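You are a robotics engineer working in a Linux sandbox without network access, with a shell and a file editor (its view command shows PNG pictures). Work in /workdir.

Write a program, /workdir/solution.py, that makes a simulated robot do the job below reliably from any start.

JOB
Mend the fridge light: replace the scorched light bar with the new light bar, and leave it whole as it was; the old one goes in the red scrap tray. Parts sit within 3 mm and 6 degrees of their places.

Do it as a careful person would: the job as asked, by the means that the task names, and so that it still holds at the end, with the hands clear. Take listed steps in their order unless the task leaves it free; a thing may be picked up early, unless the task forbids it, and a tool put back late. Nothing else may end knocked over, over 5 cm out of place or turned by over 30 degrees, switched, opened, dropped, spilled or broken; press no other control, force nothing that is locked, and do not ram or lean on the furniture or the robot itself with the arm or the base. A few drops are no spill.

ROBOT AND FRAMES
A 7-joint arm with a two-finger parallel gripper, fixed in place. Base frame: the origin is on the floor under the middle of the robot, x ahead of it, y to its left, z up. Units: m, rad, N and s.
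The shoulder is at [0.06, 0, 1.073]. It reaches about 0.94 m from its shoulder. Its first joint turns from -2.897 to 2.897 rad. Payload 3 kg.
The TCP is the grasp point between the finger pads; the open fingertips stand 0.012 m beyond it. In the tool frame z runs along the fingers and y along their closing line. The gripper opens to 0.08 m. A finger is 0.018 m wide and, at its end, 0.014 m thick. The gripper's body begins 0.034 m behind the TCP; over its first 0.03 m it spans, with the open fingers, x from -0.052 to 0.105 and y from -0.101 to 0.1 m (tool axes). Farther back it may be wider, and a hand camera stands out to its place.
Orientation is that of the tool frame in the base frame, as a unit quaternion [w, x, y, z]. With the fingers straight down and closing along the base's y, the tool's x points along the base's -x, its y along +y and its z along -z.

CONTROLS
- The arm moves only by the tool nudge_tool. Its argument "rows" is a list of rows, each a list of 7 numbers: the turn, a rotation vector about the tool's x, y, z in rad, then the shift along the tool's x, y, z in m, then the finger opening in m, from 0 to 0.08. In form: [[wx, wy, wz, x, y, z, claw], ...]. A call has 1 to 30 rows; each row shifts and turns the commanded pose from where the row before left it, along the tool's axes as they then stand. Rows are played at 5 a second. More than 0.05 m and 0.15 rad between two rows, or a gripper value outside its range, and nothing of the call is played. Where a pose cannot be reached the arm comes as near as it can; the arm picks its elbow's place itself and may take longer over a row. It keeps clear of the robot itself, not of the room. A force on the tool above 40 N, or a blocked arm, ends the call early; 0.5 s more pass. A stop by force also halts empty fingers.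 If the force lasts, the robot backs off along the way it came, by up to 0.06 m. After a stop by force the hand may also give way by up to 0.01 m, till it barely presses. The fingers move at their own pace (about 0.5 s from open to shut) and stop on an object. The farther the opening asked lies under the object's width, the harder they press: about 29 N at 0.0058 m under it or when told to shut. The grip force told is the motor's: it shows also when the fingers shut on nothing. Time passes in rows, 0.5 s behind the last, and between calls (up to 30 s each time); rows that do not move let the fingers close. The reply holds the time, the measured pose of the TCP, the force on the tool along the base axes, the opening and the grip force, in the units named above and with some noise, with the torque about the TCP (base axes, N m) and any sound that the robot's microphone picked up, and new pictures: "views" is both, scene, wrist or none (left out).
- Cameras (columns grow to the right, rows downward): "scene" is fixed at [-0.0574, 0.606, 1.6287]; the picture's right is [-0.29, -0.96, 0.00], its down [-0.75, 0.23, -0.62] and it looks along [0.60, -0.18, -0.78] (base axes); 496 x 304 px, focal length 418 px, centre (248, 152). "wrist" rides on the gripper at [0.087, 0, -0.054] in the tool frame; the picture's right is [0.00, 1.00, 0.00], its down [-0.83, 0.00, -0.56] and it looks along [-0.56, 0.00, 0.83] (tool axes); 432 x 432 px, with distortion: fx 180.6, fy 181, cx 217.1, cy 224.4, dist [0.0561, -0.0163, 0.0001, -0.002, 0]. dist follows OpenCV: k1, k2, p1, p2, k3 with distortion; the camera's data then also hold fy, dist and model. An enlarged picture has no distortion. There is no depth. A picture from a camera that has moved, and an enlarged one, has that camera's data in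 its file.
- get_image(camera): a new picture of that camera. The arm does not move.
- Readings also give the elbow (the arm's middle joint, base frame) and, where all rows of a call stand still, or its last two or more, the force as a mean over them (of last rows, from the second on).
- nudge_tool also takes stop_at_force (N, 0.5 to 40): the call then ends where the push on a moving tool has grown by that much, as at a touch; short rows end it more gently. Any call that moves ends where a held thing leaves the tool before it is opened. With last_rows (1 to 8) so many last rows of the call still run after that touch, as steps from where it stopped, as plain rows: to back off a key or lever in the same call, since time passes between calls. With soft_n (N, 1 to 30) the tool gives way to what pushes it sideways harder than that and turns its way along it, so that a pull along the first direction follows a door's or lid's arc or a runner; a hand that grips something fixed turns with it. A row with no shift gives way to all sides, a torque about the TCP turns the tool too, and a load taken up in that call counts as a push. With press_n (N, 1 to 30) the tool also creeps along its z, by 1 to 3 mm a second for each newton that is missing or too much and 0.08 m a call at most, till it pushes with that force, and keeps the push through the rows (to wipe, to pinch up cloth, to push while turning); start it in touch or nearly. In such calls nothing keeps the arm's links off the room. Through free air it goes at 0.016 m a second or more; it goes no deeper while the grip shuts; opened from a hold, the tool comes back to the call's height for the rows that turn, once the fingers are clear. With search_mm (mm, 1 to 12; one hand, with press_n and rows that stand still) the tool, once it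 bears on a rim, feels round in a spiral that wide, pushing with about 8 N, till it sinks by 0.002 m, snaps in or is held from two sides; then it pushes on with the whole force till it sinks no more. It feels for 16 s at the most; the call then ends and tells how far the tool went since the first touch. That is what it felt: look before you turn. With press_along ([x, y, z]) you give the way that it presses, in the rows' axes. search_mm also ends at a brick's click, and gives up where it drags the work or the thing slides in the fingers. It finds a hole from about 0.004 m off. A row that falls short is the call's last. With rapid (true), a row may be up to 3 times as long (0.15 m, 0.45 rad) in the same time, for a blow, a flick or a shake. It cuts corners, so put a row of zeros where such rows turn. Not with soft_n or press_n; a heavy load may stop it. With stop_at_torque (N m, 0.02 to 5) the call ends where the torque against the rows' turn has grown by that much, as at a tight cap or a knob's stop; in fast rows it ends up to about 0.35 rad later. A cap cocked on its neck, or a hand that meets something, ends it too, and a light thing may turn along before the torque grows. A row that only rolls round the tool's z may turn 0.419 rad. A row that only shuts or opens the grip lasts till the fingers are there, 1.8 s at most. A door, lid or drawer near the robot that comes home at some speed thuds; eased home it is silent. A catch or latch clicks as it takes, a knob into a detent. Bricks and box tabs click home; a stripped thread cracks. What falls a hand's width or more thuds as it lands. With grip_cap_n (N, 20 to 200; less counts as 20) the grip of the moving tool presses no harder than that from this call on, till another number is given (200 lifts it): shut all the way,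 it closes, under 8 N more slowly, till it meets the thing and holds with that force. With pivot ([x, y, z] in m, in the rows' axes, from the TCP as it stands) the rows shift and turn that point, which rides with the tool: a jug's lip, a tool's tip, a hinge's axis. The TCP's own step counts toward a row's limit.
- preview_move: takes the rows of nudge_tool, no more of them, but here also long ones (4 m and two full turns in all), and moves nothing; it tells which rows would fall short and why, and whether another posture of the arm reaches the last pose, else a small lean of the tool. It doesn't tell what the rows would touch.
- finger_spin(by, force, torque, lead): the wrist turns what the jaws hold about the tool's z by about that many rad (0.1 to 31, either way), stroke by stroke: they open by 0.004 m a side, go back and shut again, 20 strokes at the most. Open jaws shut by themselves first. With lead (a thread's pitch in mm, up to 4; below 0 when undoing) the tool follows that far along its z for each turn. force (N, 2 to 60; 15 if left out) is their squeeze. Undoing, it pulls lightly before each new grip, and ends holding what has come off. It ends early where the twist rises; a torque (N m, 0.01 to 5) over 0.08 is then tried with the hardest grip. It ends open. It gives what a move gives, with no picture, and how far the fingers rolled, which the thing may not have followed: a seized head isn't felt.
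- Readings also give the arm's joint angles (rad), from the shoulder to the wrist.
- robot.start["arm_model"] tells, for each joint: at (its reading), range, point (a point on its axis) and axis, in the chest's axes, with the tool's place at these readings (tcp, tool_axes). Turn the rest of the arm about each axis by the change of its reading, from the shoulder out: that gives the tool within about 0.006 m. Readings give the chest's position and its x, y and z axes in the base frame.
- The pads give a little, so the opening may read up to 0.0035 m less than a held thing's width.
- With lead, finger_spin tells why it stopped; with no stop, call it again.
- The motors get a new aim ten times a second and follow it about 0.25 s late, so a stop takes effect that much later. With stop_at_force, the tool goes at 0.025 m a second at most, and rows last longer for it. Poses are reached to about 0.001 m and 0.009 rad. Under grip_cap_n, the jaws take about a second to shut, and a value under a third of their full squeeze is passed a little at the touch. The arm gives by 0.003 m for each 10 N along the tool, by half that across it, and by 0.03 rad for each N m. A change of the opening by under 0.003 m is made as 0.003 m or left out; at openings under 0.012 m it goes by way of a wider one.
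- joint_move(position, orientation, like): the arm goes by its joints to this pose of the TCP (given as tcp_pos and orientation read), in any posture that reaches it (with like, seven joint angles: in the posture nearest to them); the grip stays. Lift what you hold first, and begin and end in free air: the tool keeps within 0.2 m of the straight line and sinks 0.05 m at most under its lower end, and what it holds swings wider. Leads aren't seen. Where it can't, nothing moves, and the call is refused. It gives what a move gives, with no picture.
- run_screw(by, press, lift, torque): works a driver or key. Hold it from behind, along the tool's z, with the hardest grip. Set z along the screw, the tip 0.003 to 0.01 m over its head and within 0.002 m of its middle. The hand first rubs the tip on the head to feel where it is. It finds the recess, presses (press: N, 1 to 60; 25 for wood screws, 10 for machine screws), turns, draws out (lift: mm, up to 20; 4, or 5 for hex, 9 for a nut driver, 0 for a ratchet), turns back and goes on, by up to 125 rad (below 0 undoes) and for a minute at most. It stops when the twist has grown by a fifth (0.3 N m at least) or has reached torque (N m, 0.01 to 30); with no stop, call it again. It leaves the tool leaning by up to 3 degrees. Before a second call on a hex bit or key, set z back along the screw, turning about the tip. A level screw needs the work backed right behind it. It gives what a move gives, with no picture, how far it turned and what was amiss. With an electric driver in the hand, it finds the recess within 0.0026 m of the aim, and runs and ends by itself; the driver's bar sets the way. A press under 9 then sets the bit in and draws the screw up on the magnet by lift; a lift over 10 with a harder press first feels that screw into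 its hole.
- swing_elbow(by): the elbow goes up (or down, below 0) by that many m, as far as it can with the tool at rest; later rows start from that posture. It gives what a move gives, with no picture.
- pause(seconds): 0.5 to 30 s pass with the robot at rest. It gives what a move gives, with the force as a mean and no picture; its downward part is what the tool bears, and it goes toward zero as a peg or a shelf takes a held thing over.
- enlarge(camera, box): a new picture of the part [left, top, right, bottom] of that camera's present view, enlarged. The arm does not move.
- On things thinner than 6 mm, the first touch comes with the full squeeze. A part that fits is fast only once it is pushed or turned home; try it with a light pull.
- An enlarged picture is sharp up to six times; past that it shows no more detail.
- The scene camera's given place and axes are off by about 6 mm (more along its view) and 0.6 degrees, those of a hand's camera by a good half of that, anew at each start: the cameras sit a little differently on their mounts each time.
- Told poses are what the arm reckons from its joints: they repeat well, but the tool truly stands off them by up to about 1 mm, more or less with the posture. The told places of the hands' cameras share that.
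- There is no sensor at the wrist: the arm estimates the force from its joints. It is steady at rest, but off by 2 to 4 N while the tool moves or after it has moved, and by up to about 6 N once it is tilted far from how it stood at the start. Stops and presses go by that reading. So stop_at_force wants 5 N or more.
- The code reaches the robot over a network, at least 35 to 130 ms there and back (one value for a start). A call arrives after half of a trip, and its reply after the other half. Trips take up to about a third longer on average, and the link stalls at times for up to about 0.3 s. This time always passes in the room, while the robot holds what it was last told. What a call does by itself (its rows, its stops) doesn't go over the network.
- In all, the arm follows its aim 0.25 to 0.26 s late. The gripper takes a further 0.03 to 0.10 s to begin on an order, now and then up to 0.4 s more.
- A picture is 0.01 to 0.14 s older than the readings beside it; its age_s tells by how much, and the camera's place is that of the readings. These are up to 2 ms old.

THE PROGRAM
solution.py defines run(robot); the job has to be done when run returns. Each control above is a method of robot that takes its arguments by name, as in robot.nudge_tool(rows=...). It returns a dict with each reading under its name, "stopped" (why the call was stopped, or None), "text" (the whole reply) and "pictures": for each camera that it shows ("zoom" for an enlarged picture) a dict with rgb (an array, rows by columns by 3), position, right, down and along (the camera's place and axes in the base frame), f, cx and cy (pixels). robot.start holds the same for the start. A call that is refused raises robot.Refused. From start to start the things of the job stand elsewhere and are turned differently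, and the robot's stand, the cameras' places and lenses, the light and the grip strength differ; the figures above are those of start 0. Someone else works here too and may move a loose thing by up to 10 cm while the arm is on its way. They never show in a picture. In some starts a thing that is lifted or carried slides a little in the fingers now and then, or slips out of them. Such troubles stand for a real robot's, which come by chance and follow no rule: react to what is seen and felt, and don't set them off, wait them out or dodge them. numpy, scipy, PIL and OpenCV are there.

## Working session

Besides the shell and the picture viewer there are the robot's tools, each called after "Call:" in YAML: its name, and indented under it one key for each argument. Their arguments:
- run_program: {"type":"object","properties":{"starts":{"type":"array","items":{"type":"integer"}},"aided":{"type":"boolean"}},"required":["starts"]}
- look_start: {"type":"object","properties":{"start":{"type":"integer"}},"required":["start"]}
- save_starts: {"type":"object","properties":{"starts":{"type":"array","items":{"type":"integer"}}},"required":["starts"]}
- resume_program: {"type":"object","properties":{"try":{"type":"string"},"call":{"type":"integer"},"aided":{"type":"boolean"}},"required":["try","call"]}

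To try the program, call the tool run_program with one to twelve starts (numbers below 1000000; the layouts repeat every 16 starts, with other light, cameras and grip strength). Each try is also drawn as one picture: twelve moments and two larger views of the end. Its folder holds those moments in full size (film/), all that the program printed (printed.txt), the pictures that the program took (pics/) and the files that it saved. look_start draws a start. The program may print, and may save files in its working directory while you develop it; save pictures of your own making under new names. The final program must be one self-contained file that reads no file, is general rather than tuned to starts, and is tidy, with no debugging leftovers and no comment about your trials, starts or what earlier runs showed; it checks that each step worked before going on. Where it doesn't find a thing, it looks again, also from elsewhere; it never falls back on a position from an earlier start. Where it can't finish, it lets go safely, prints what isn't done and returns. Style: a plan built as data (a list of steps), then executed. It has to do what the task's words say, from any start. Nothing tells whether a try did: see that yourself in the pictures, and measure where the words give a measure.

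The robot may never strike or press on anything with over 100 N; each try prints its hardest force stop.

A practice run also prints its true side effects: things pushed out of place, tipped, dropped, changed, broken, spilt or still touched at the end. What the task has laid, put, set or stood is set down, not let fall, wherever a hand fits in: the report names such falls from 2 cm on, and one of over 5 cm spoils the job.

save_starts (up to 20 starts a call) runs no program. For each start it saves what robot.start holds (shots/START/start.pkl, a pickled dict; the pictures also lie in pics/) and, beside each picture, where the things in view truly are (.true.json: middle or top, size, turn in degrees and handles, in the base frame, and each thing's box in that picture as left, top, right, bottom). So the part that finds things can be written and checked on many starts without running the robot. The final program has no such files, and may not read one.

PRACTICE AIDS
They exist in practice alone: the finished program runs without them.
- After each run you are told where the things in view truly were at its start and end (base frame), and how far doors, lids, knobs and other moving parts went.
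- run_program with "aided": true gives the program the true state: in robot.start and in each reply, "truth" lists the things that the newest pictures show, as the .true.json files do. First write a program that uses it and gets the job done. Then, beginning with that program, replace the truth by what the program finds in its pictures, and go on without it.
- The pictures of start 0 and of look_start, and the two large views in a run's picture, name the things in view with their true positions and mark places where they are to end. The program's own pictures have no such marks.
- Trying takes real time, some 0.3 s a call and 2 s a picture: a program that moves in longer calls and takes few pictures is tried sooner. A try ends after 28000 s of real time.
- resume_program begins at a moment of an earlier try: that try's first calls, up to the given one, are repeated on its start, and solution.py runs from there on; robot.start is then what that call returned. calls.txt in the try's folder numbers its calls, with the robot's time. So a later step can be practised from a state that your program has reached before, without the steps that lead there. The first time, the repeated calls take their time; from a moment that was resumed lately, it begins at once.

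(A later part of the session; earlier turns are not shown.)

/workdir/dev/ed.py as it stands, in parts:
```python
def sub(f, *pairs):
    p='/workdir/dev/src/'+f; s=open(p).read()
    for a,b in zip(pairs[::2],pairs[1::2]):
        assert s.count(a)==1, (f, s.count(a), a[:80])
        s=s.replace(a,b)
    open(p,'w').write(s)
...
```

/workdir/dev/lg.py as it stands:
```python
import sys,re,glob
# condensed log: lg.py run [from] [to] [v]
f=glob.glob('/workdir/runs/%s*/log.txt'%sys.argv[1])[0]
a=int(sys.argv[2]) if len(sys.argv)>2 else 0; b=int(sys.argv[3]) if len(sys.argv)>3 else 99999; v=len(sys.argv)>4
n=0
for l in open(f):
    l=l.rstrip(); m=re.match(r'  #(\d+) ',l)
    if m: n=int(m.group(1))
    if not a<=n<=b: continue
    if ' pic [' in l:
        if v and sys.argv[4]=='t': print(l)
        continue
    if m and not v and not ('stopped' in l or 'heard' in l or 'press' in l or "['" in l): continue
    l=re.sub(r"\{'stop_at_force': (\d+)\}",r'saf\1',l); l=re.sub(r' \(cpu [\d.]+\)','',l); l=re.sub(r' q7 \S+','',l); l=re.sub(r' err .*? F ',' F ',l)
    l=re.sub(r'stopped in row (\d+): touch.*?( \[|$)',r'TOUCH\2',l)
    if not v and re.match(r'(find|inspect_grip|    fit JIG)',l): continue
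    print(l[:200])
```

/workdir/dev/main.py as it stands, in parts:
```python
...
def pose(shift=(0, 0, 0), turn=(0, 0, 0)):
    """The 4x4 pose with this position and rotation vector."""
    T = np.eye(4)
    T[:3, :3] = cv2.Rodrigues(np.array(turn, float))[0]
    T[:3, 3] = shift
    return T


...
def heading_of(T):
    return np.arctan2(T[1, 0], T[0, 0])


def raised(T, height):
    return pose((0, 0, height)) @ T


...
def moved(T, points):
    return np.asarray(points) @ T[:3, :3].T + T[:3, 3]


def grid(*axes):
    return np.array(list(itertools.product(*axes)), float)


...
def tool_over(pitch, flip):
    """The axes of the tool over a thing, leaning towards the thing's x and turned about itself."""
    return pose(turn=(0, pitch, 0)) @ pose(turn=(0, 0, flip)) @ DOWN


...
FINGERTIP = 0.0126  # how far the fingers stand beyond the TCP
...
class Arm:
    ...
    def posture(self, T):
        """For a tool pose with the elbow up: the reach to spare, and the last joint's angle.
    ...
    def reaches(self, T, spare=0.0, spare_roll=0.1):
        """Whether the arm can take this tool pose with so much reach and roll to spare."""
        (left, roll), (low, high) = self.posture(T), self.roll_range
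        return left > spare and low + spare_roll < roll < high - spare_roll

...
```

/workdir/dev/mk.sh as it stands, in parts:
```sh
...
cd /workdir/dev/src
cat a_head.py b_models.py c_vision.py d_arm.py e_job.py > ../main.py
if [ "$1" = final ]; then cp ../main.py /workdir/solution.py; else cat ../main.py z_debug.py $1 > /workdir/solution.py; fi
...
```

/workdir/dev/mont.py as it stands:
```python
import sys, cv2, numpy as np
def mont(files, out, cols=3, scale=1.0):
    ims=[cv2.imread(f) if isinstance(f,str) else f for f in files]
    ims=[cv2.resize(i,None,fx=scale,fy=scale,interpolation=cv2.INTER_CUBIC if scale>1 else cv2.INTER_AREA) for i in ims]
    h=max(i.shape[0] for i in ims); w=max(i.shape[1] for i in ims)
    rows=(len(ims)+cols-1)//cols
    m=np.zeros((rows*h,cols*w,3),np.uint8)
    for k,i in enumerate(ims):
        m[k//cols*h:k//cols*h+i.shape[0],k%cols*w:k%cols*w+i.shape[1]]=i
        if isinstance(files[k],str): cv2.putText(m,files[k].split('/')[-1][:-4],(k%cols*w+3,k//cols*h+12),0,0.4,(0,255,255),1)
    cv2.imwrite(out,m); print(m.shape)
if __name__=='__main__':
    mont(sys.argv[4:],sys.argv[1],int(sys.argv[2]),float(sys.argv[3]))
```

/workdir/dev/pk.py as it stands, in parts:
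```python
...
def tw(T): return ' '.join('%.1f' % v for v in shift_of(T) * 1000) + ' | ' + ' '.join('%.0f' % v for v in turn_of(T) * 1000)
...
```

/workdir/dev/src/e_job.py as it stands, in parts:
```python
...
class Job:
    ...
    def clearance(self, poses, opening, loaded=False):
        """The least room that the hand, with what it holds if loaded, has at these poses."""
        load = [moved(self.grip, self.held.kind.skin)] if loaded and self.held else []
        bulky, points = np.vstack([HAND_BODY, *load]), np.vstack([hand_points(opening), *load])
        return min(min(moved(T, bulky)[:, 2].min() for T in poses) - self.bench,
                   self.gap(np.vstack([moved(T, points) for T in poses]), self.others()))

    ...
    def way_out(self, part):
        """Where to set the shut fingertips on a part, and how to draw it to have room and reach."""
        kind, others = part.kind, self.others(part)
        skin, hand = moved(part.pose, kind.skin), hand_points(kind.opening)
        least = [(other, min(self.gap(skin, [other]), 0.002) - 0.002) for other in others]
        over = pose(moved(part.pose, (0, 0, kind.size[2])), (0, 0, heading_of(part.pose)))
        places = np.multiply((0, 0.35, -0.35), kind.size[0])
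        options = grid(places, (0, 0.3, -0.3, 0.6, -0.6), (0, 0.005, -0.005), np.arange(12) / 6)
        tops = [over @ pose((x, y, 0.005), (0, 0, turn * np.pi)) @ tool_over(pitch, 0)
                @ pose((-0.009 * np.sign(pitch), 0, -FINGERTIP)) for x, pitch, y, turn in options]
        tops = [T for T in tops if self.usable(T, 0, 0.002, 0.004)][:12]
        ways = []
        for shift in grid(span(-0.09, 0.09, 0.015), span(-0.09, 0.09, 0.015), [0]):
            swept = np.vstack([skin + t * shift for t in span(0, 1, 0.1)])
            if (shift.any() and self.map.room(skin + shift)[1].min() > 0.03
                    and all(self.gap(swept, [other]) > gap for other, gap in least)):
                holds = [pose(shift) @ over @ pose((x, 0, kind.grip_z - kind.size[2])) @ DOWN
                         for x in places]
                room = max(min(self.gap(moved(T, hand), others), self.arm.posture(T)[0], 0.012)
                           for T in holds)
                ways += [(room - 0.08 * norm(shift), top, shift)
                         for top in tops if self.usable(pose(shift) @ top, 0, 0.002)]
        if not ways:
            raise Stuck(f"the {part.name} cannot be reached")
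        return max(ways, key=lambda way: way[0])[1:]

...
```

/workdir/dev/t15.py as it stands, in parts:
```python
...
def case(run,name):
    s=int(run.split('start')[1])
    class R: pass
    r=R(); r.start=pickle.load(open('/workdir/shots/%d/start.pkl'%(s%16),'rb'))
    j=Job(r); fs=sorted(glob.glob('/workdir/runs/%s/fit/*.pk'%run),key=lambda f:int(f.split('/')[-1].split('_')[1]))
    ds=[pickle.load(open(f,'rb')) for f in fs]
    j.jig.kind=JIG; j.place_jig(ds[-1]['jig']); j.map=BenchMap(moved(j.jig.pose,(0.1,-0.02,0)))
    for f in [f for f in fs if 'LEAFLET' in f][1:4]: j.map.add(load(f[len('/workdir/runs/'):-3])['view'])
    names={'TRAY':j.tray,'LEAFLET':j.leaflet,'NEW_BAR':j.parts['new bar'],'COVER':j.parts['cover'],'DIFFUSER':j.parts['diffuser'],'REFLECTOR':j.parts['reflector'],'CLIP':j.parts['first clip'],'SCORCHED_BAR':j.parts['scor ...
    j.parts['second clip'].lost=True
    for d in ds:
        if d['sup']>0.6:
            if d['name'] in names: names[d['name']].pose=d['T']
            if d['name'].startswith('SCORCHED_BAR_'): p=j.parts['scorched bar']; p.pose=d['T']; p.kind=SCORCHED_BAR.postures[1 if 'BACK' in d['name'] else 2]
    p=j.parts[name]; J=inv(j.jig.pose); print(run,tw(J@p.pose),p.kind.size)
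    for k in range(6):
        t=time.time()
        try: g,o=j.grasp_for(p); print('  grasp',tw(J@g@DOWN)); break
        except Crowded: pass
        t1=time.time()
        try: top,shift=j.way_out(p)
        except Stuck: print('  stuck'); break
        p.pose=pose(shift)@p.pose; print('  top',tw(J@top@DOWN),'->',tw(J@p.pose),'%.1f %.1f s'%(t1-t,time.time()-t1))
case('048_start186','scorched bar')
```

```bash
cd /workdir/dev; cat >> t15.py <<'E'
E
python3 - <<'E'
import re
s=open('t15.py').read().replace("        except Stuck: print('  stuck'); break","""        except Stuck:
            print('  stuck',tw(J@j.leaflet.pose))
            over = pose(moved(p.pose, (0, 0, p.kind.size[2])), (0, 0, heading_of(p.pose)))
            for x in (0,-0.046,-0.06):
              for pitch in (0.2,0.3,0.45,0.6,0.8,-0.3,-0.45,-0.6):
                Ts=[over@pose((x,0,0.005),(0,0,t*np.pi/6))@tool_over(pitch,0)@pose((-0.009*np.sign(pitch),0,-FINGERTIP)) for t in range(12)]
                print(x,pitch,' '.join('%4.0f/%4.0f%s'%(1000*min(j.arm.posture(raised(T,h))[0] for h in (0,.052)),1000*j.clearance([T],0),' ' if j.arm.reaches(T,-1) else '*') for T in Ts))
            break""")
open('t16.py','w').write(s)
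E
python3 t16.py
```

```text
048_start186 -38.6 116.5 -0.1 | 0 -0 -2909 (np.float64(0.132), np.float64(0.024), np.float64(0.012000000000000018))
  stuck -108.8 158.9 -0.0 | -0 0 172
0 0.2 -101/ -12   -84/  -9   -71/   1   -64/   3   -65/   5   -73/ -11   -88/ -15  -105/ -18  -119/ -33  -127/ -26  -126/ -32  -117/ -18*
0 0.3 -107/ -13   -79/  -4   -58/  -3   -47/  -3   -48/  -3   -62/  -7   -85/ -17  -113/ -24  -137/ -41  -150/ -34  -148/ -39  -132/ -21*
0 0.45 -117/ -16*  -74/ -11   -41/ -17   -26/ -17   -28/ -17   -47/  -2   -83/ -20  -126/ -31  -164/ -49  -185/ -43  -182/ -46  -157/ -26*
0 0.6 -128/ -19*  -71/  -9   -28/ -16   -10/ -16   -12/ -16   -35/  -4   -82/ -24  -140/ -37  -192/ -38  -220/ -38  -217/ -38  -182/ -31*
0 0.8 -144/ -24*  -69/ -20   -16/ -20     2/ -20     1/ -20   -24/ -20   -84/ -29  -160/ -35  -228/ -42  -266/ -51  -262/ -39  -216/ -34*
0 -0.3  -85/ -17  -113/ -19  -137/   3  -150/   5  -148/  -4  -132/ -21  -107/ -13   -79/  -4   -58/  -1   -47/   5   -48/  -1   -62/  -7*
0 -0.45  -83/ -20  -126/ -25  -164/  -4  -185/   5  -182/ -11  -157/ -26  -117/ -16   -74/   2   -41/   5   -26/   5   -28/   5*  -47/  -2*
0 -0.6  -82/ -24  -140/ -30  -192/ -12  -220/ -22  -217/ -17  -182/ -31  -128/ -19   -71/   4   -28/   5   -10/   5   -12/   4*  -35/   3 
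-0.046 0.2  -91/ -14   -74/ -11   -62/   5   -55/   5   -57/   5   -66/ -13   -81/ -18   -98/ -21  -112/ -35  -119/ -28  -117/ -34  -107/ -20*
-0.046 0.3  -96/ -16   -69/  -7   -48/  -3   -39/  -3   -41/  -3   -55/ -10   -79/ -20  -107/ -27  -130/ -43  -142/ -37  -139/ -42  -122/ -24*
-0.046 0.45 -104/ -18   -62/ -13   -31/ -17   -17/ -17   -21/ -15   -42/  -4   -78/ -23  -122/ -29  -159/ -50  -178/ -46  -173/ -49  -145/ -29*
-0.046 0.6 -114/ -21*  -57/ -16   -17/ -16    -2/ -16    -5/ -16   -31/  -1   -79/ -26  -138/ -32  -187/ -38  -213/ -38  -206/ -38  -169/ -33*
-0.046 0.8 -129/ -26*  -55/ -20    -5/ -20    10/ -20     8/ -20   -21/ -20   -83/ -31  -160/ -37  -225/ -42  -260/ -54  -251/ -38  -202/ -37*
-0.046 -0.3  -79/ -20  -107/ -22  -130/   1  -142/   5  -139/  -6  -122/ -24   -96/ -16   -69/  -7   -48/  -3   -39/   5   -41/  -3*  -55/ -10*
-0.046 -0.45  -78/ -23  -122/ -27  -159/  -6  -178/   4  -173/ -13  -145/ -29  -104/ -18   -62/  -1   -31/   5   -17/   5   -21/   5*  -42/  -4 
-0.046 -0.6  -79/ -26  -138/ -32  -187/ -14  -213/ -25  -206/ -19  -169/ -33  -114/ -21   -57/   5   -17/   5    -2/   5    -5/   5*  -31/   0 
-0.06 0.2  -89/ -15   -72/ -12   -59/   5   -53/   5   -55/   5   -64/ -14   -79/ -18   -96/ -21  -110/ -36  -117/ -29  -115/ -35  -104/ -21*
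-0.06 0.3  -93/ -16   -66/  -7   -46/  -3   -36/  -3   -39/  -3   -54/ -10   -78/ -20  -106/ -28  -129/ -43  -140/ -37  -137/ -43  -119/ -24*
-0.06 0.45 -101/ -19   -59/ -10   -28/ -16   -15/ -15   -19/ -12   -41/  -5   -78/ -24  -121/ -28  -157/ -51  -176/ -46  -170/ -50  -142/ -29*
-0.06 0.6 -110/ -22*  -54/ -16   -15/ -16     1/ -16    -4/ -15   -30/  -0   -79/ -27  -137/ -33  -187/ -38  -211/ -38  -204/ -38  -166/ -34*
-0.06 0.8 -124/ -27*  -51/ -20    -2/ -20    12/ -20     9/ -20   -20/ -20   -83/ -31  -160/ -38  -225/ -43  -258/ -54  -248/ -39  -198/ -38*
-0.06 -0.3  -78/ -20  -106/ -23  -129/   0  -140/   5  -137/  -7  -119/ -24   -93/ -16   -66/  -7   -46/  -4   -36/   4   -39/  -4*  -54/ -10*
-0.06 -0.45  -78/ -24  -121/ -28  -157/  -7  -176/   4  -170/ -14  -142/ -29  -101/ -19   -59/  -1   -28/   5   -15/   5   -19/   5*  -41/  -5 
-0.06 -0.6  -79/ -27  -137/ -33  -187/ -14  -211/ -25  -204/ -20  -166/ -34  -110/ -22   -54/   4   -15/   5     1/   5    -4/   5*  -30/  -0 
```

```bash
cd /workdir; PYTHONPATH=dev python3 - <<'E'
from ed import *
sub('e_job.py', '''        options = grid(places, (0, 0.3, -0.3, 0.6, -0.6), (0, 0.005, -0.005), np.arange(12) / 6)
''', '''        pitches = sorted(np.linspace(-0.75, 0.75, 7), key=abs)
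        options = grid(places, pitches, (0, 0.005, -0.005), np.arange(12) / 6)
''')
E
dev/mk.sh; cd dev; python3 t15.py; sed -i "s/^case(.*/for s in (177,185,186): case('047_start%d'%s,'scorched bar')/" t15.py;  python3 t15.py; cd ..; dev/drop.sh 0.85 1 "bar reflector"
```

```text
1585 dev/main.py
048_start186 -38.6 116.5 -0.1 | 0 -0 -2909 (np.float64(0.132), np.float64(0.024), np.float64(0.012000000000000018))
  top 6.8 125.2 32.2 | 672 -532 1708 -> 46.3 116.4 -0.1 | 0 -0 -2909 8.7 0.5 s
  top 91.7 128.9 32.3 | 320 -429 1252 -> 78.1 84.6 -0.1 | 0 -0 -2909 9.3 1.5 s
  grasp 114.5 93.3 19.5 | 117 104 69
047_start177 34.0 136.7 -0.1 | -0 -0 -289 (np.float64(0.132), np.float64(0.012), np.float64(0.024))
  top 33.4 134.8 44.3 | 479 -643 1217 -> 87.0 126.2 -0.1 | -0 -0 -289 28.2 2.4 s
  grasp 135.0 111.9 16.9 | -0 -0 -289
047_start185 29.3 71.8 -0.3 | 0 -0 -3093 (np.float64(0.132), np.float64(0.024), np.float64(0.012000000000000018))
  top 29.1 77.4 31.2 | 202 -193 1610 -> 114.2 72.0 -0.3 | 0 -0 -3093 23.3 1.3 s
  grasp 139.2 73.2 16.7 | -0 -0 48
047_start186 44.7 135.8 0.1 | 0 -0 -2677 (np.float64(0.132), np.float64(0.024), np.float64(0.012000000000000018))
  top 85.9 154.5 32.5 | 565 -599 1434 -> 108.3 93.3 0.1 | 0 -0 -2677 10.1 1.2 s
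  grasp 97.1 87.7 18.8 | 141 -70 458
1585 dev/main.py
```

Call:
run_program:
  starts: [177,183,185,186,187,189,190,191,192,194]
  aided: true

```text
start 177: the program ran to its end; ended at 872 s after 301 calls; force stops 0; side effects: none; picture: runs/049_start177/film.png
truly, at the start (base frame, m): new light bar middle [0.353, 0.587, 0.746], turned 34.0 degrees; reflector middle [0.272, 0.697, 0.792], turned -45.0 degrees; diffuser middle [0.272, 0.697, 0.802], turned -45.0 degrees; push clip middle [0.233, 0.736, 0.804], turned -45.0 degrees; push clip middle [0.312, 0.657, 0.804], turned -45.0 degrees; light cover middle [0.272, 0.697, 0.795], turned -45.0 degrees; scorched light bar middle [0.272, 0.697, 0.78], turned -45.0 degrees; red scrap tray top [0.603, 0.637, 0.744], turned -1.0 degrees
truly, at the end (base frame, m): new light bar middle [0.352, 0.588, 0.746], turned 34.0 degrees; reflector middle [0.149, 0.568, 0.746], turned -47.0 degrees; diffuser middle [0.086, 0.776, 0.746], turned -45.0 degrees; push clip middle [0.095, 0.679, 0.747], turned -45.0 degrees; push clip middle [0.316, 0.493, 0.747], turned -45.0 degrees; light cover middle [0.484, 0.519, 0.761], turned -45.0 degrees; scorched light bar middle [0.591, 0.625, 0.75], turned 179.0 degrees; red scrap tray top [0.603, 0.637, 0.744], turned -1.0 degrees
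Stopped: something is in the way of the new bar.
Not done: set the new bar on the pins; put the reflector back; push the second clip home; push the first clip home; put the diffuser back; snap the cover on.
calls 301 pics 84 ['the arm was stopped on its way', 'the scorched bar is not in the hand', 'the scorched bar cannot be reached', 'the arm was stopped on its way', 'the new bar is not in the hand', 'something is in the way of the new bar', 'something is in the way of the new bar', 'something is in the way of the new bar', 'something is in the way of the new bar', 'something is in the way of the new bar', 'something is in the way of the new bar', 'something is in the way of the new bar', 'something is in the way of the new bar', 'something is in the way of the new bar', 'something is in the way of the new bar', 'something is in the way of the new bar', 'something is in the way of the new bar', 'something is in the way of the new bar', 'something is in the way of the new bar']

start 183: the program ran to its end; ended at 447 s after 267 calls; force stops 0; side effects: none; picture: runs/049_start183/film.png
truly, at the start (base frame, m): new light bar middle [0.442, 0.546, 0.746], turned -31.0 degrees; reflector middle [0.131, 0.626, 0.792], turned -45.0 degrees; diffuser middle [0.131, 0.626, 0.802], turned -45.0 degrees; push clip middle [0.091, 0.665, 0.804], turned -45.0 degrees; push clip middle [0.17, 0.586, 0.804], turned -45.0 degrees; light cover middle [0.131, 0.626, 0.795], turned -45.0 degrees; scorched light bar middle [0.131, 0.626, 0.78], turned -45.0 degrees; red scrap tray top [0.276, 0.409, 0.744], turned -30.0 degrees; scrap tray middle [0.276, 0.409, 0.752], turned -30.0 degrees
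truly, at the end (base frame, m): new light bar middle [0.131, 0.627, 0.78], turned -45.0 degrees; reflector middle [0.131, 0.626, 0.792], turned 135.0 degrees; diffuser middle [0.13, 0.627, 0.802], turned -45.0 degrees; push clip middle [0.091, 0.665, 0.804], turned -45.0 degrees; push clip middle [0.17, 0.586, 0.804], turned -45.0 degrees; light cover middle [0.131, 0.626, 0.795], turned -45.0 degrees; scorched light bar middle [0.275, 0.408, 0.75], turned -30.0 degrees; red scrap tray top [0.276, 0.409, 0.744], turned -30.0 degrees; scrap tray middle [0.276, 0.409, 0.752], turned -30.0 degrees
The light is mended and the scorched bar is in the scrap tray.
calls 267 pics 56 ['the arm was stopped on its way', 'the reflector is not in the hand', 'the reflector does not lie right', 'the arm was stopped on its way', 'the scorched bar is not in the hand', 'the arm was stopped on its way', 'the new bar is not in the hand']

start 185: the program ran to its end; ended at 548 s after 288 calls; force stops 0; side effects: none; picture: runs/049_start185/film.png
truly, at the start (base frame, m): new light bar middle [0.307, 0.55, 0.746], turned -134.0 degrees; reflector middle [0.308, 0.732, 0.792], turned -45.0 degrees; diffuser middle [0.308, 0.732, 0.802], turned -45.0 degrees; push clip middle [0.268, 0.771, 0.804], turned -45.0 degrees; push clip middle [0.347, 0.692, 0.804], turned -45.0 degrees; light cover middle [0.308, 0.732, 0.795], turned -45.0 degrees; scorched light bar middle [0.308, 0.732, 0.78], turned -45.0 degrees; red scrap tray top [0.543, 0.554, 0.744], turned 119.0 degrees; scrap tray middle [0.543, 0.554, 0.752], turned 119.0 degrees
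truly, at the end (base frame, m): new light bar middle [0.308, 0.732, 0.78], turned -45.0 degrees; reflector middle [0.308, 0.732, 0.792], turned -45.0 degrees; diffuser middle [0.308, 0.732, 0.802], turned -45.0 degrees; push clip middle [0.268, 0.771, 0.804], turned 67.0 degrees; push clip middle [0.347, 0.692, 0.804], turned -44.0 degrees; light cover middle [0.308, 0.732, 0.795], turned -45.0 degrees; scorched light bar middle [0.544, 0.554, 0.75], turned -61.0 degrees; red scrap tray top [0.543, 0.554, 0.744], turned 119.0 degrees
The light is mended and the scorched bar is in the scrap tray.
calls 288 pics 61 ['the arm was stopped on its way', 'the second clip is not in the hand', 'the second clip does not lie right', 'the arm was stopped on its way', 'the reflector is not in the hand', 'the reflector does not lie right', 'the reflector does not lie right', 'the arm was stopped on its way', 'the scorched bar is not in the hand', 'the arm was stopped on its way', 'the new bar is not in the hand']

start 186: the program ran to its end; ended at 625 s after 239 calls; force stops 1, the hardest at 40 N; side effects: none; picture: runs/049_start186/film.png
truly, at the start (base frame, m): new light bar middle [0.503, 0.672, 0.746], turned -156.0 degrees; reflector middle [0.308, 0.732, 0.792], turned -45.0 degrees; diffuser middle [0.308, 0.732, 0.802], turned -45.0 degrees; push clip middle [0.268, 0.771, 0.804], turned -45.0 degrees; push clip middle [0.347, 0.692, 0.804], turned -45.0 degrees; light cover middle [0.308, 0.732, 0.795], turned -45.0 degrees; scorched light bar middle [0.308, 0.732, 0.78], turned -45.0 degrees; red scrap tray top [0.594, 0.498, 0.744], turned 40.0 degrees; scrap tray middle [0.594, 0.498, 0.752], turned 40.0 degrees
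truly, at the end (base frame, m): new light bar middle [0.503, 0.672, 0.746], turned -156.0 degrees; reflector middle [0.245, 0.652, 0.757], turned -71.0 degrees; diffuser middle [0.432, 0.572, 0.746], turned -45.0 degrees; push clip middle [0.318, 0.581, 0.747], turned -45.0 degrees; push clip middle [0.494, 0.599, 0.747], turned -45.0 degrees; light cover middle [0.147, 0.731, 0.761], turned -46.0 degrees; scorched light bar middle [0.308, 0.732, 0.78], turned -45.0 degrees; red scrap tray top [0.594, 0.498, 0.744], turned 40.0 degrees
Stopped: the reflector is not in the hand.
Not done: lift the reflector off; lay the scorched bar in the scrap tray; set the new bar on the pins; put the reflector back; push the second clip home; push the first clip home; put the diffuser back; snap the cover on.
calls 239 pics 50 ['the arm was stopped on its way', 'the reflector is not in the hand', 'the reflector is not in the hand', 'the reflector is not in the hand', 'the reflector is not in the hand', 'the reflector is not in the hand', 'the reflector is not in the hand', 'the reflector is not in the hand', 'the reflector is not in the hand', 'the reflector is not in the hand', 'the reflector is not in the hand', 'the reflector is not in the hand', 'the reflector is not in the hand', 'the reflector is not in the hand', 'the reflector is not in the hand', 'the reflector is not in the hand']

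start 187: the program ran to its end; ended at 399 s after 251 calls; force stops 0; side effects: none; picture: runs/049_start187/film.png
truly, at the start (base frame, m): new light bar middle [0.717, 0.165, 0.746], turned -167.0 degrees; reflector middle [0.485, 0.5, 0.792], turned -90.0 degrees; diffuser middle [0.485, 0.5, 0.802], turned -90.0 degrees; push clip middle [0.485, 0.556, 0.804], turned -90.0 degrees; push clip middle [0.485, 0.444, 0.804], turned -90.0 degrees; light cover middle [0.485, 0.5, 0.795], turned -90.0 degrees; scorched light bar middle [0.485, 0.5, 0.78], turned -90.0 degrees; red scrap tray top [0.364, 0.325, 0.744], turned -75.0 degrees
truly, at the end (base frame, m): new light bar middle [0.485, 0.5, 0.78], turned -90.0 degrees; reflector middle [0.485, 0.5, 0.792], turned -90.0 degrees; diffuser middle [0.485, 0.5, 0.802], turned -90.0 degrees; push clip middle [0.485, 0.556, 0.804], turned -90.0 degrees; push clip middle [0.485, 0.444, 0.804], turned -90.0 degrees; light cover middle [0.485, 0.5, 0.795], turned -90.0 degrees; scorched light bar middle [0.363, 0.325, 0.75], turned -75.0 degrees; red scrap tray top [0.364, 0.326, 0.744], turned -75.0 degrees; scrap tray middle [0.364, 0.326, 0.752], turned -75.0 degrees; leaflet middle [0.726, 0.506, 0.873], turned -91.0 degrees
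The light is mended and the scorched bar is in the scrap tray.
calls 251 pics 54 ['the arm was stopped on its way', 'the reflector is not in the hand', 'the arm was stopped on its way', 'the scorched bar is not in the hand', 'the arm was stopped on its way', 'the new bar is not in the hand']

start 189: the program ran to its end; ended at 411 s after 254 calls; force stops 0; side effects: none; picture: runs/049_start189/film.png
truly, at the start (base frame, m): new light bar middle [0.508, 0.642, 0.746], turned -168.0 degrees; reflector middle [0.201, 0.697, 0.792], turned -45.0 degrees; diffuser middle [0.201, 0.697, 0.802], turned -45.0 degrees; push clip middle [0.162, 0.736, 0.804], turned -45.0 degrees; push clip middle [0.241, 0.657, 0.804], turned -45.0 degrees; light cover middle [0.201, 0.697, 0.795], turned -45.0 degrees; scorched light bar middle [0.201, 0.697, 0.78], turned -45.0 degrees; red scrap tray top [0.338, 0.412, 0.744], turned -11.0 degrees; scrap tray middle [0.338, 0.412, 0.752], turned -11.0 degrees
truly, at the end (base frame, m): new light bar middle [0.201, 0.697, 0.78], turned 135.0 degrees; reflector middle [0.201, 0.697, 0.792], turned -45.0 degrees; diffuser middle [0.201, 0.697, 0.802], turned -45.0 degrees; push clip middle [0.162, 0.736, 0.804], turned -34.0 degrees; push clip middle [0.241, 0.657, 0.804], turned -48.0 degrees; light cover middle [0.201, 0.697, 0.795], turned -45.0 degrees; scorched light bar middle [0.338, 0.412, 0.75], turned -12.0 degrees; red scrap tray top [0.338, 0.412, 0.744], turned -11.0 degrees; scrap tray middle [0.338, 0.412, 0.752], turned -11.0 degrees
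The light is mended and the scorched bar is in the scrap tray.
calls 254 pics 58 ['the arm was stopped on its way', 'the reflector is not in the hand', 'the arm was stopped on its way', 'the scorched bar is not in the hand', 'the arm was stopped on its way', 'the new bar is not in the hand']

start 190: the program ran to its end; ended at 629 s after 333 calls; force stops 0; side effects: none; picture: runs/049_start190/film.png
truly, at the start (base frame, m): new light bar middle [0.497, 0.573, 0.746], turned -5.0 degrees; reflector middle [0.307, 0.661, 0.792], turned -45.0 degrees; diffuser middle [0.307, 0.661, 0.802], turned -45.0 degrees; push clip middle [0.268, 0.701, 0.804], turned -45.0 degrees; push clip middle [0.347, 0.622, 0.804], turned -45.0 degrees; light cover middle [0.307, 0.661, 0.795], turned -45.0 degrees; scorched light bar middle [0.307, 0.661, 0.78], turned -45.0 degrees; red scrap tray top [0.424, 0.384, 0.744], turned -84.0 degrees; scrap tray middle [0.424, 0.384, 0.752], turned -84.0 degrees
truly, at the end (base frame, m): new light bar middle [0.307, 0.661, 0.78], turned -45.0 degrees; reflector middle [0.307, 0.662, 0.792], turned -45.0 degrees; diffuser middle [0.307, 0.662, 0.802], turned -45.0 degrees; push clip middle [0.268, 0.701, 0.804], turned -45.0 degrees; push clip middle [0.347, 0.622, 0.804], turned -46.0 degrees; light cover middle [0.307, 0.661, 0.795], turned 135.0 degrees; scorched light bar middle [0.424, 0.385, 0.75], turned -84.0 degrees; red scrap tray top [0.424, 0.384, 0.744], turned -84.0 degrees; scrap tray middle [0.424, 0.384, 0.752], turned -84.0 degrees
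The light is mended and the scorched bar is in the scrap tray.
calls 333 pics 66 ['the arm was stopped on its way', 'the reflector is not in the hand', 'the reflector does not lie right', 'the reflector does not lie right', 'the arm was stopped on its way', 'the scorched bar is not in the hand', 'the arm was stopped on its way', 'the new bar is not in the hand', 'the arm was stopped on its way', 'the cover is not in the hand', 'the cover does not lie right', 'the cover does not lie right', 'the cover does not lie right', 'the cover does not lie right']

start 191: the program ran to its end; ended at 387 s after 249 calls; force stops 0; side effects: none; picture: runs/049_start191/film.png
truly, at the start (base frame, m): new light bar middle [0.592, 0.336, 0.746], turned 106.0 degrees; reflector middle [0.485, 0.4, 0.792], turned -90.0 degrees; diffuser middle [0.485, 0.4, 0.802], turned -90.0 degrees; push clip middle [0.485, 0.456, 0.804], turned -90.0 degrees; push clip middle [0.485, 0.344, 0.804], turned -90.0 degrees; light cover middle [0.485, 0.4, 0.795], turned -90.0 degrees; scorched light bar middle [0.485, 0.4, 0.78], turned -90.0 degrees; red scrap tray top [0.649, 0.106, 0.744], turned 16.0 degrees; scrap tray middle [0.649, 0.106, 0.752], turned 16.0 degrees
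truly, at the end (base frame, m): new light bar middle [0.485, 0.4, 0.78], turned 90.0 degrees; reflector middle [0.485, 0.399, 0.792], turned -90.0 degrees; diffuser middle [0.485, 0.399, 0.802], turned -90.0 degrees; push clip middle [0.485, 0.456, 0.804], turned -91.0 degrees; push clip middle [0.485, 0.344, 0.804], turned -90.0 degrees; light cover middle [0.485, 0.4, 0.795], turned -90.0 degrees; scorched light bar middle [0.65, 0.106, 0.75], turned -164.0 degrees; red scrap tray top [0.649, 0.106, 0.744], turned 16.0 degrees
The light is mended and the scorched bar is in the scrap tray.
calls 249 pics 54 ['the arm was stopped on its way', 'the reflector is not in the hand', 'the scorched bar is not in the hand', 'the arm was stopped on its way', 'the new bar is not in the hand']

start 192: the program ran to its end; ended at 519 s after 287 calls; force stops 2, the hardest at 40 N; side effects: none; picture: runs/049_start192/film.png
truly, at the start (base frame, m): new light bar middle [0.74, 0.565, 0.746], turned 85.0 degrees; reflector middle [0.414, 0.626, 0.792], turned -45.0 degrees; diffuser middle [0.414, 0.626, 0.802], turned -45.0 degrees; push clip middle [0.374, 0.665, 0.804], turned -45.0 degrees; push clip middle [0.453, 0.586, 0.804], turned -45.0 degrees; light cover middle [0.414, 0.626, 0.795], turned -45.0 degrees; scorched light bar middle [0.414, 0.626, 0.78], turned -45.0 degrees; red scrap tray top [0.502, 0.373, 0.744], turned -63.0 degrees; scrap tray middle [0.502, 0.373, 0.752], turned -63.0 degrees
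truly, at the end (base frame, m): new light bar middle [0.414, 0.626, 0.78], turned -45.0 degrees; reflector middle [0.414, 0.626, 0.792], turned -45.0 degrees; diffuser middle [0.414, 0.626, 0.802], turned -45.0 degrees; push clip middle [0.374, 0.665, 0.804], turned -46.0 degrees; push clip middle [0.453, 0.586, 0.804], turned -45.0 degrees; light cover middle [0.414, 0.626, 0.795], turned -45.0 degrees; scorched light bar middle [0.503, 0.373, 0.75], turned -63.0 degrees; red scrap tray top [0.502, 0.373, 0.744], turned -63.0 degrees; scrap tray middle [0.502, 0.373, 0.752], turned -63.0 degrees; leaflet middle [0.581, 0.82, 0.873], turned -32.0 degrees
The light is mended and the scorched bar is in the scrap tray.
calls 287 pics 64 ['the arm was stopped on its way', 'the reflector is not in the hand', 'the arm was stopped on its way', 'the scorched bar is not in the hand', 'the arm was stopped on its way', 'the new bar is not in the hand', 'the arm was stopped on its way', 'the new bar is not in the hand', 'the new bar does not lie right']

start 194: the program ran to its end; ended at 388 s after 234 calls; force stops 0; side effects: none; picture: runs/049_start194/film.png
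truly, at the start (base frame, m): new light bar middle [0.551, 0.542, 0.746], turned 44.0 degrees; reflector middle [0.343, 0.626, 0.792], turned -45.0 degrees; diffuser middle [0.343, 0.626, 0.802], turned -45.0 degrees; light cover middle [0.343, 0.626, 0.795], turned -45.0 degrees; scorched light bar middle [0.343, 0.626, 0.78], turned -45.0 degrees; red scrap tray top [0.473, 0.373, 0.744], turned -34.0 degrees
truly, at the end (base frame, m): new light bar middle [0.343, 0.627, 0.78], turned -45.0 degrees; reflector middle [0.343, 0.626, 0.792], turned -45.0 degrees; diffuser middle [0.343, 0.626, 0.802], turned -45.0 degrees; push clip middle [0.303, 0.665, 0.804], turned -45.0 degrees; push clip middle [0.382, 0.586, 0.804], turned -44.0 degrees; light cover middle [0.343, 0.626, 0.795], turned -45.0 degrees; scorched light bar middle [0.473, 0.373, 0.75], turned -34.0 degrees; red scrap tray top [0.473, 0.373, 0.744], turned -34.0 degrees; scrap tray middle [0.473, 0.373, 0.752], turned -34.0 degrees
The light is mended and the scorched bar is in the scrap tray.
calls 234 pics 53 ['the arm was stopped on its way', 'the reflector is not in the hand', 'the arm was stopped on its way', 'the new bar is not in the hand']
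```

```bash
cd /workdir; python3 dev/lg.py 049_start177 0 9999 v | sed -n '/^move new bar/,$p' | grep -v "matches\|fit JIG\|fit LEAF" | cut -c1-125 | grep -v "^find\|^inspect" | sed -n '1,42p'; echo; python3 dev/lg.py 049_start186 0 9999 v | sed -n '/^DROP/,$p' | grep -v "matches\|fit JIG\|fit LEAF" | cut -c1-125 | grep -v "^find\|^inspect" | sed -n '1,36p'; grep -h "passed its limit" runs/049*/log.txt runs/047*/log.txt | cut -c1-100
```

```text
move new bar seat
  #142 t363.5 n13  at 143.1 28.8 68.7 | 1 3 1383  F [-0.6, 0.6, -0.4] w37.6/38 g0
    fit NEW_BAR sup 0.99  at 133.7 -20.5 -0.4 | 1 -1 1385  moved -0.6 0.4 -0.4 | 0 -2 -1
pick new bar
  #144 t365.5 n3  at 143.2 28.9 68.7 | 1 3 1383  F [-0.6, 0.7, -0.4] w37.6/38 g0
  #145 t368.3 n11 saf6 at 142.7 28.6 17.1 | 4 2 1383  F [-1.0, -0.4, -0.2] w37.6/38 g0
  #146 t370.3 n5  at 142.8 28.6 16.9 | 2 1 1383  F [-0.6, -0.4, 0.7] w23.6/0 g41
DROP new bar 132.9 -20.4 25.2 | 2 -2 1385
  #147 t371.7 n4  at 142.7 28.6 55.9 | 2 1 1383  F [0.3, 0.5, 0.8] w35.6/36 g0
  #148 t373.5 n3  at 142.6 28.6 55.8 | 2 1 1383  F [0.4, 0.5, 0.9] w0.3/0 g0
!! Setback the arm was stopped on its way
move new bar seat
  #149 t374.7 n2  at 142.6 28.6 55.8 | 2 1 1383  F [0.4, 0.5, 0.9] w38.3/38 g0
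!! Setback the new bar is not in the hand
move new bar seat
hunt
  #150 t381.6 n30  at 162.8 -107.7 360.5 | 120 189 -1126  F [-1.7, 0.0, 0.2] w79.5/80 g0
  #151 t382.8 n3  at 164.8 -114.6 359.9 | 133 194 -1237  F [-0.6, 1.0, 0.1] w79.5/80 g0
    fit NEW_BAR sup 0.23  at -2.1 -187.7 -0.1 | -0 0 3111  moved 0.1 4.6 -0.1 | 0 0 25
    fit NEW_BAR_BACK sup 0.55  at -30.3 -186.8 0.0 | -0 0 3109  moved 28.2 5.3 0.0 | 0 0 23
    fit NEW_BAR_SIDE sup 0.33  at 8.0 -173.4 0.0 | 0 0 -30  moved -9.2 -10.2 0.0 | 0 -0 -3116
  #154 t397.4 n28  at -80.6 -184.6 69.1 | -14 -698 -34  F [0.2, -1.1, 0.3] w38.3/38 g0
    fit NEW_BAR sup 0.13  at -29.4 -186.3 -0.0 | -0 0 3109  moved -0.9 -0.5 -0.1 | 0 -0 -1
    fit NEW_BAR_BACK sup 0.33  at -29.4 -186.4 -0.0 | -0 0 3108  moved -0.9 -0.5 -0.1 | 0 -0 -1
    fit NEW_BAR_SIDE sup 0.22  at -31.6 -191.1 0.0 | -0 0 3108  moved 1.2 4.3 -0.0 | 0 0 -1
hunt
  #156 t404.3 n25  at 33.4 -264.0 360.8 | 98 202 -884  F [-1.7, 0.1, -1.1] w80.0/80 g0
    fit NEW_BAR sup 0.26  at 1.0 -182.6 -0.2 | -0 -0 3108  moved -1.3 1.0 -0.2 | -0 -0 22
    fit NEW_BAR_BACK sup 0.22  at -13.7 -176.9 0.0 | 0 0 3112  moved 13.7 -3.8 -0.0 | 0 -0 26
    fit NEW_BAR_SIDE sup 0.59  at 0.7 -190.1 0.2 | -0 1 3111  moved -1.4 8.6 0.2 | 1 0 24
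  #159 t419.1 n30  at 51.1 -192.5 215.0 | 1068 -16 2924  F [0.0, 0.7, 2.0] w26.9/26 g0
  #160 t420.9 n6  at 51.2 -192.5 69.5 | 1068 -16 2924  F [-1.5, 0.7, 1.3] w26.9/26 g0
    fit NEW_BAR sup 0.20  at 0.7 -187.8 0.4 | -0 1 3111  moved 0.1 -2.4 0.2 | -0 0 0
    fit NEW_BAR_BACK sup 0.31  at 0.9 -187.8 0.1 | -0 1 3111  moved -0.1 -2.3 -0.1 | -0 0 0
    fit NEW_BAR_SIDE sup 0.18  at -3.5 -193.1 0.2 | -0 1 3111  moved 4.1 3.1 0.0 | -0 0 0
hunt
  #162 t428.7 n30  at 58.5 -257.1 360.4 | 51 63 -1279  F [-0.9, 0.7, -0.1] w80.0/80 g0
  #163 t430.6 n6  at 61.0 -269.7 360.2 | 101 202 -921  F [-0.4, 1.4, -0.4] w80.0/80 g0
    fit NEW_BAR sup 0.26  at 0.2 -183.1 -0.0 | 0 -0 3100  moved -1.3 1.7 -0.0 | -0 -0 14
    fit NEW_BAR_BACK sup 0.23  at 0.2 -183.2 0.0 | 0 -0 3090  moved -1.4 1.8 0.0 | -0 -0 4
    fit NEW_BAR_SIDE sup 0.52  at -0.1 -190.7 -0.1 | 0 -0 3112  moved -1.5 9.4 -0.1 | -0 -0 26
pick new bar

DROP reflector 25.6 -53.9 78.2 | -1 -0 -0
  #93 t162.2 n5  at 33.1 -72.0 92.3 | 2 1 -2  F [0.4, -1.2, 0.3] w46.2/46 g0
  #94 t163.6 n3  at 32.8 -72.1 92.3 | -0 0 -2  F [0.5, -1.3, 0.3] w0.0/0 g26
!! Setback the arm was stopped on its way
move reflector bench
  #95 t165.1 n2  at 32.8 -72.1 92.3 | -0 0 -2  F [0.4, -1.3, 0.3] w53.8/54 g0
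!! Setback the reflector is not in the hand
move reflector bench
hunt
  #96 t170.0 n21  at 78.0 -161.9 359.6 | 125 200 -1108  F [0.1, -1.1, -0.8] w79.9/80 g0
  #99 t176.4 n10  at -110.7 -168.5 300.0 | 98 206 -857  F [1.2, -0.8, 1.0] w79.9/80 g0
    fit REFLECTOR sup 0.23  at 23.8 -96.6 -0.1 | 0 0 2676  moved -13.4 -6.8 -0.1 | 0 -0 -9
    fit UPTURNED_REFLECTOR sup 0.19  at -7.4 -92.3 0.0 | -0 -0 2710  moved 16.5 3.1 0.0 | -0 0 25
    fit REFLECTOR_SIDE sup 0.34  at -7.1 -93.2 -0.0 | 0 0 -427  moved 15.8 3.7 -0.0 | 0 -0 -3112
    scour 7.7 s
    fit REFLECTOR sup 0.73  at -5.2 2.8 32.4 | -285 68 108  moved -5.2 2.8 -13.6 | -285 68 108
  #103 t199.2 n30  at 48.3 13.4 299.6 | 1299 480 2809  F [1.0, -2.3, -0.8] w66.0/66 g0
  #104 t201.7 n9  at 48.1 13.4 98.5 | 1298 476 2810  F [0.6, -2.3, -1.1] w66.0/66 g0
    fit REFLECTOR sup 0.38  at 3.3 2.0 38.5 | -276 176 -2  moved 7.9 -3.5 9.0 | 18 121 -92
    fit UPTURNED_REFLECTOR sup 0.47  at 1.7 0.8 33.3 | -282 167 1  moved 6.6 -3.0 3.6 | 12 112 -92
    fit REFLECTOR_SIDE sup 0.26  at -1.4 3.3 29.2 | -302 -14 66  moved 4.1 0.9 0.2 | -19 -74 -54
hunt
  #106 t209.2 n30  at 58.9 -103.7 359.3 | 51 -89 -1575  F [0.5, -0.9, -0.2] w79.9/80 g0
  #107 t211.4 n8  at 39.8 -87.0 360.0 | 123 199 -1098  F [0.1, -1.0, -1.3] w79.9/80 g0
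  #110 t218.7 n10  at -116.6 -164.0 300.1 | 93 206 -857  F [-0.1, -1.0, -0.5] w79.9/80 g0
    fit REFLECTOR sup 0.23  at 0.9 -85.1 -0.1 | 0 0 2684  moved 14.8 -7.2 -0.1 | 0 0 -101
    fit UPTURNED_REFLECTOR sup 0.26  at 0.5 -85.0 0.0 | -0 -0 2658  moved 15.3 -7.2 0.0 | -0 0 -128
    fit REFLECTOR_SIDE sup 0.30  at 28.5 -109.3 -0.0 | -0 -0 2675  moved -19.5 5.8 -0.0 | -0 0 -111
    scour 8.8 s
    fit REFLECTOR sup 0.83  at -0.2 2.4 29.7 | -373 -44 -79  moved -0.2 2.4 -16.3 | -373 -44 -79
  #114 t246.3 n30  at 51.9 4.5 300.2 | 1080 305 2748  F [0.7, -2.3, -2.3] w66.0/66 g0
  #115 t248.8 n9  at 51.6 4.0 97.5 | 1085 304 2751  F [-0.4, -1.9, -1.1] w66.0/66 g0
    fit REFLECTOR sup 0.73  at 2.2 -3.6 28.5 | -209 -42 10  moved 2.8 -4.9 -0.4 | 166 -8 85
pick reflector
  #117 t259.1 n6  at 54.6 1.2 99.0 | 1147 134 2899  F [0.2, -2.6, 0.6] w66.0/66 g0
  #118 t261.9 n11 saf6 at 54.1 1.2 47.9 | 1147 134 2899  F [-0.5, -2.0, -0.6] w66.0/66 g0
  #190 t476.6 n5  at 50.2 -0.1 68.1 | -20 676 7  err -0.1 -0.9 0.2 | 3 0 1  F [-0.3, -2.2, 0.6] w5.6
  #84 t157.9 n2  at -114.1 -137.1 15.5 | 2 1 -1  err -0.6 0.3 0.3 | 2 4 -1  F [-0.4, 0.0, -0.4] w30.
  #231 t431.2 n2  at -56.4 0.7 71.4 | 0 -6 1  err -0.1 0.7 0.1 | 0 -3 1  F [-0.1, 0.0, 0.1] w30.6/36
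  #89 t165.4 n2  at -114.9 -137.3 15.2 | -3 -14 -0  err -0.6 0.0 0.1 | -3 5 -0  F [-0.1, -1.3, 0.0] 
  #65 t115.9 n2  at 225.2 62.5 15.3 | -0 -15 -1  err 0.5 0.4 0.1 | -0 -6 -1  F [1.3, 0.5, 1.0] w31.0
```

```bash
cd /workdir; ls runs/049_start186/fit | grep -E "^(09[6-9]|10[0-2]|11[0-3]).*jpg" | tr '\n' ' '; grep -A3 "#9[67] \|#100 \|#111 " runs/049_start186/log.txt | grep "matches white" | cut -c1-260; python3 dev/mont.py pics/m1.png 3 1 $(ls runs/049_start186/fit/*REFLECTOR_SIDE.jpg | sed -n '1p;3p') $(ls runs/049_start186/fit/*LEAFLET.jpg | sed -n '6p') $(ls runs/049_start177/fit/*NEW_BAR_BACK.jpg | head -1)  $(ls runs/049_start177/fit/151*LEAFLET.jpg runs/049_start177/fit/152*LEAFLET.jpg 2>/dev/null| head -1);  grep -A4 "#152 " runs/049_start177/log.txt | grep "matches white" | cut -c1-300
```

```text
097_26_LEAFLET.jpg 100_27_LEAFLET.jpg 101_28_REFLECTOR.jpg 101_29_UPTURNED_REFLECTOR.jpg 101_30_REFLECTOR_SIDE.jpg 102_31_REFLECTOR.jpg 111_36_LEAFLET.jpg 112_37_REFLECTOR.jpg 112_38_UPTURNED_REFLECTOR.jpg 112_39_REFLECTOR_SIDE.jpg 113_40_REFLECTOR.jpg     matches white [[0.831, 0.343, 0.923, -0.624]]
    matches white [[0.302, 0.503, 0.675, 0.5], [0.214, 0.346, 0.685, 1.3], [0.214, 0.438, 0.567, 2.4], [0.207, 0.343, 0.7, 0.1], [0.199, 0.266, 0.8, 0.8], [0.178, 0.303, 0.737, 1.4], [0.178, 0.271, 0.772, 0.1], [0.159, 0.371, 0.695, 0.7]]
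    matches white [[0.881, 0.346, 0.92, -0.625]]
    matches white [[0.219, 0.351, 0.695, 0.2], [0.218, 0.358, 0.677, 0.8], [0.215, 0.338, 0.702, 1.5], [0.195, 0.246, 0.657, 1.9], [0.18, 0.271, 0.797, 0.8], [0.172, 0.326, 0.74, 0.9], [0.162, 0.273, 0.77, 0.1], [0.158, 0.281, 0.762, 1.6]]
    matches white [[0.883, 0.343, 0.922, -0.621]]
    matches white [[0.217, 0.351, 0.692, 0.2], [0.217, 0.338, 0.699, 1.4], [0.216, 0.358, 0.677, 0.8], [0.195, 0.248, 0.654, 2.0], [0.183, 0.271, 0.797, 0.8], [0.171, 0.328, 0.739, 0.8], [0.165, 0.273, 0.769, 0.1], [0.164, 0.281, 0.762, 1.6]]
(864, 1296, 3)
    matches white [[0.86, 0.318, 0.929, -1.059]]
    matches white [[0.344, 0.142, 0.568, 2.3], [0.304, 0.352, 0.588, 0.6], [0.292, 0.075, 0.788, 2.3], [0.223, 0.225, 0.768, 0.8], [0.217, 0.345, 0.613, 0.0], [0.215, 0.235, 0.736, 0.1], [0.2, 0.31, 0.658, 1.4], [0.19, 0.23, 0.746, 1.4]]
```

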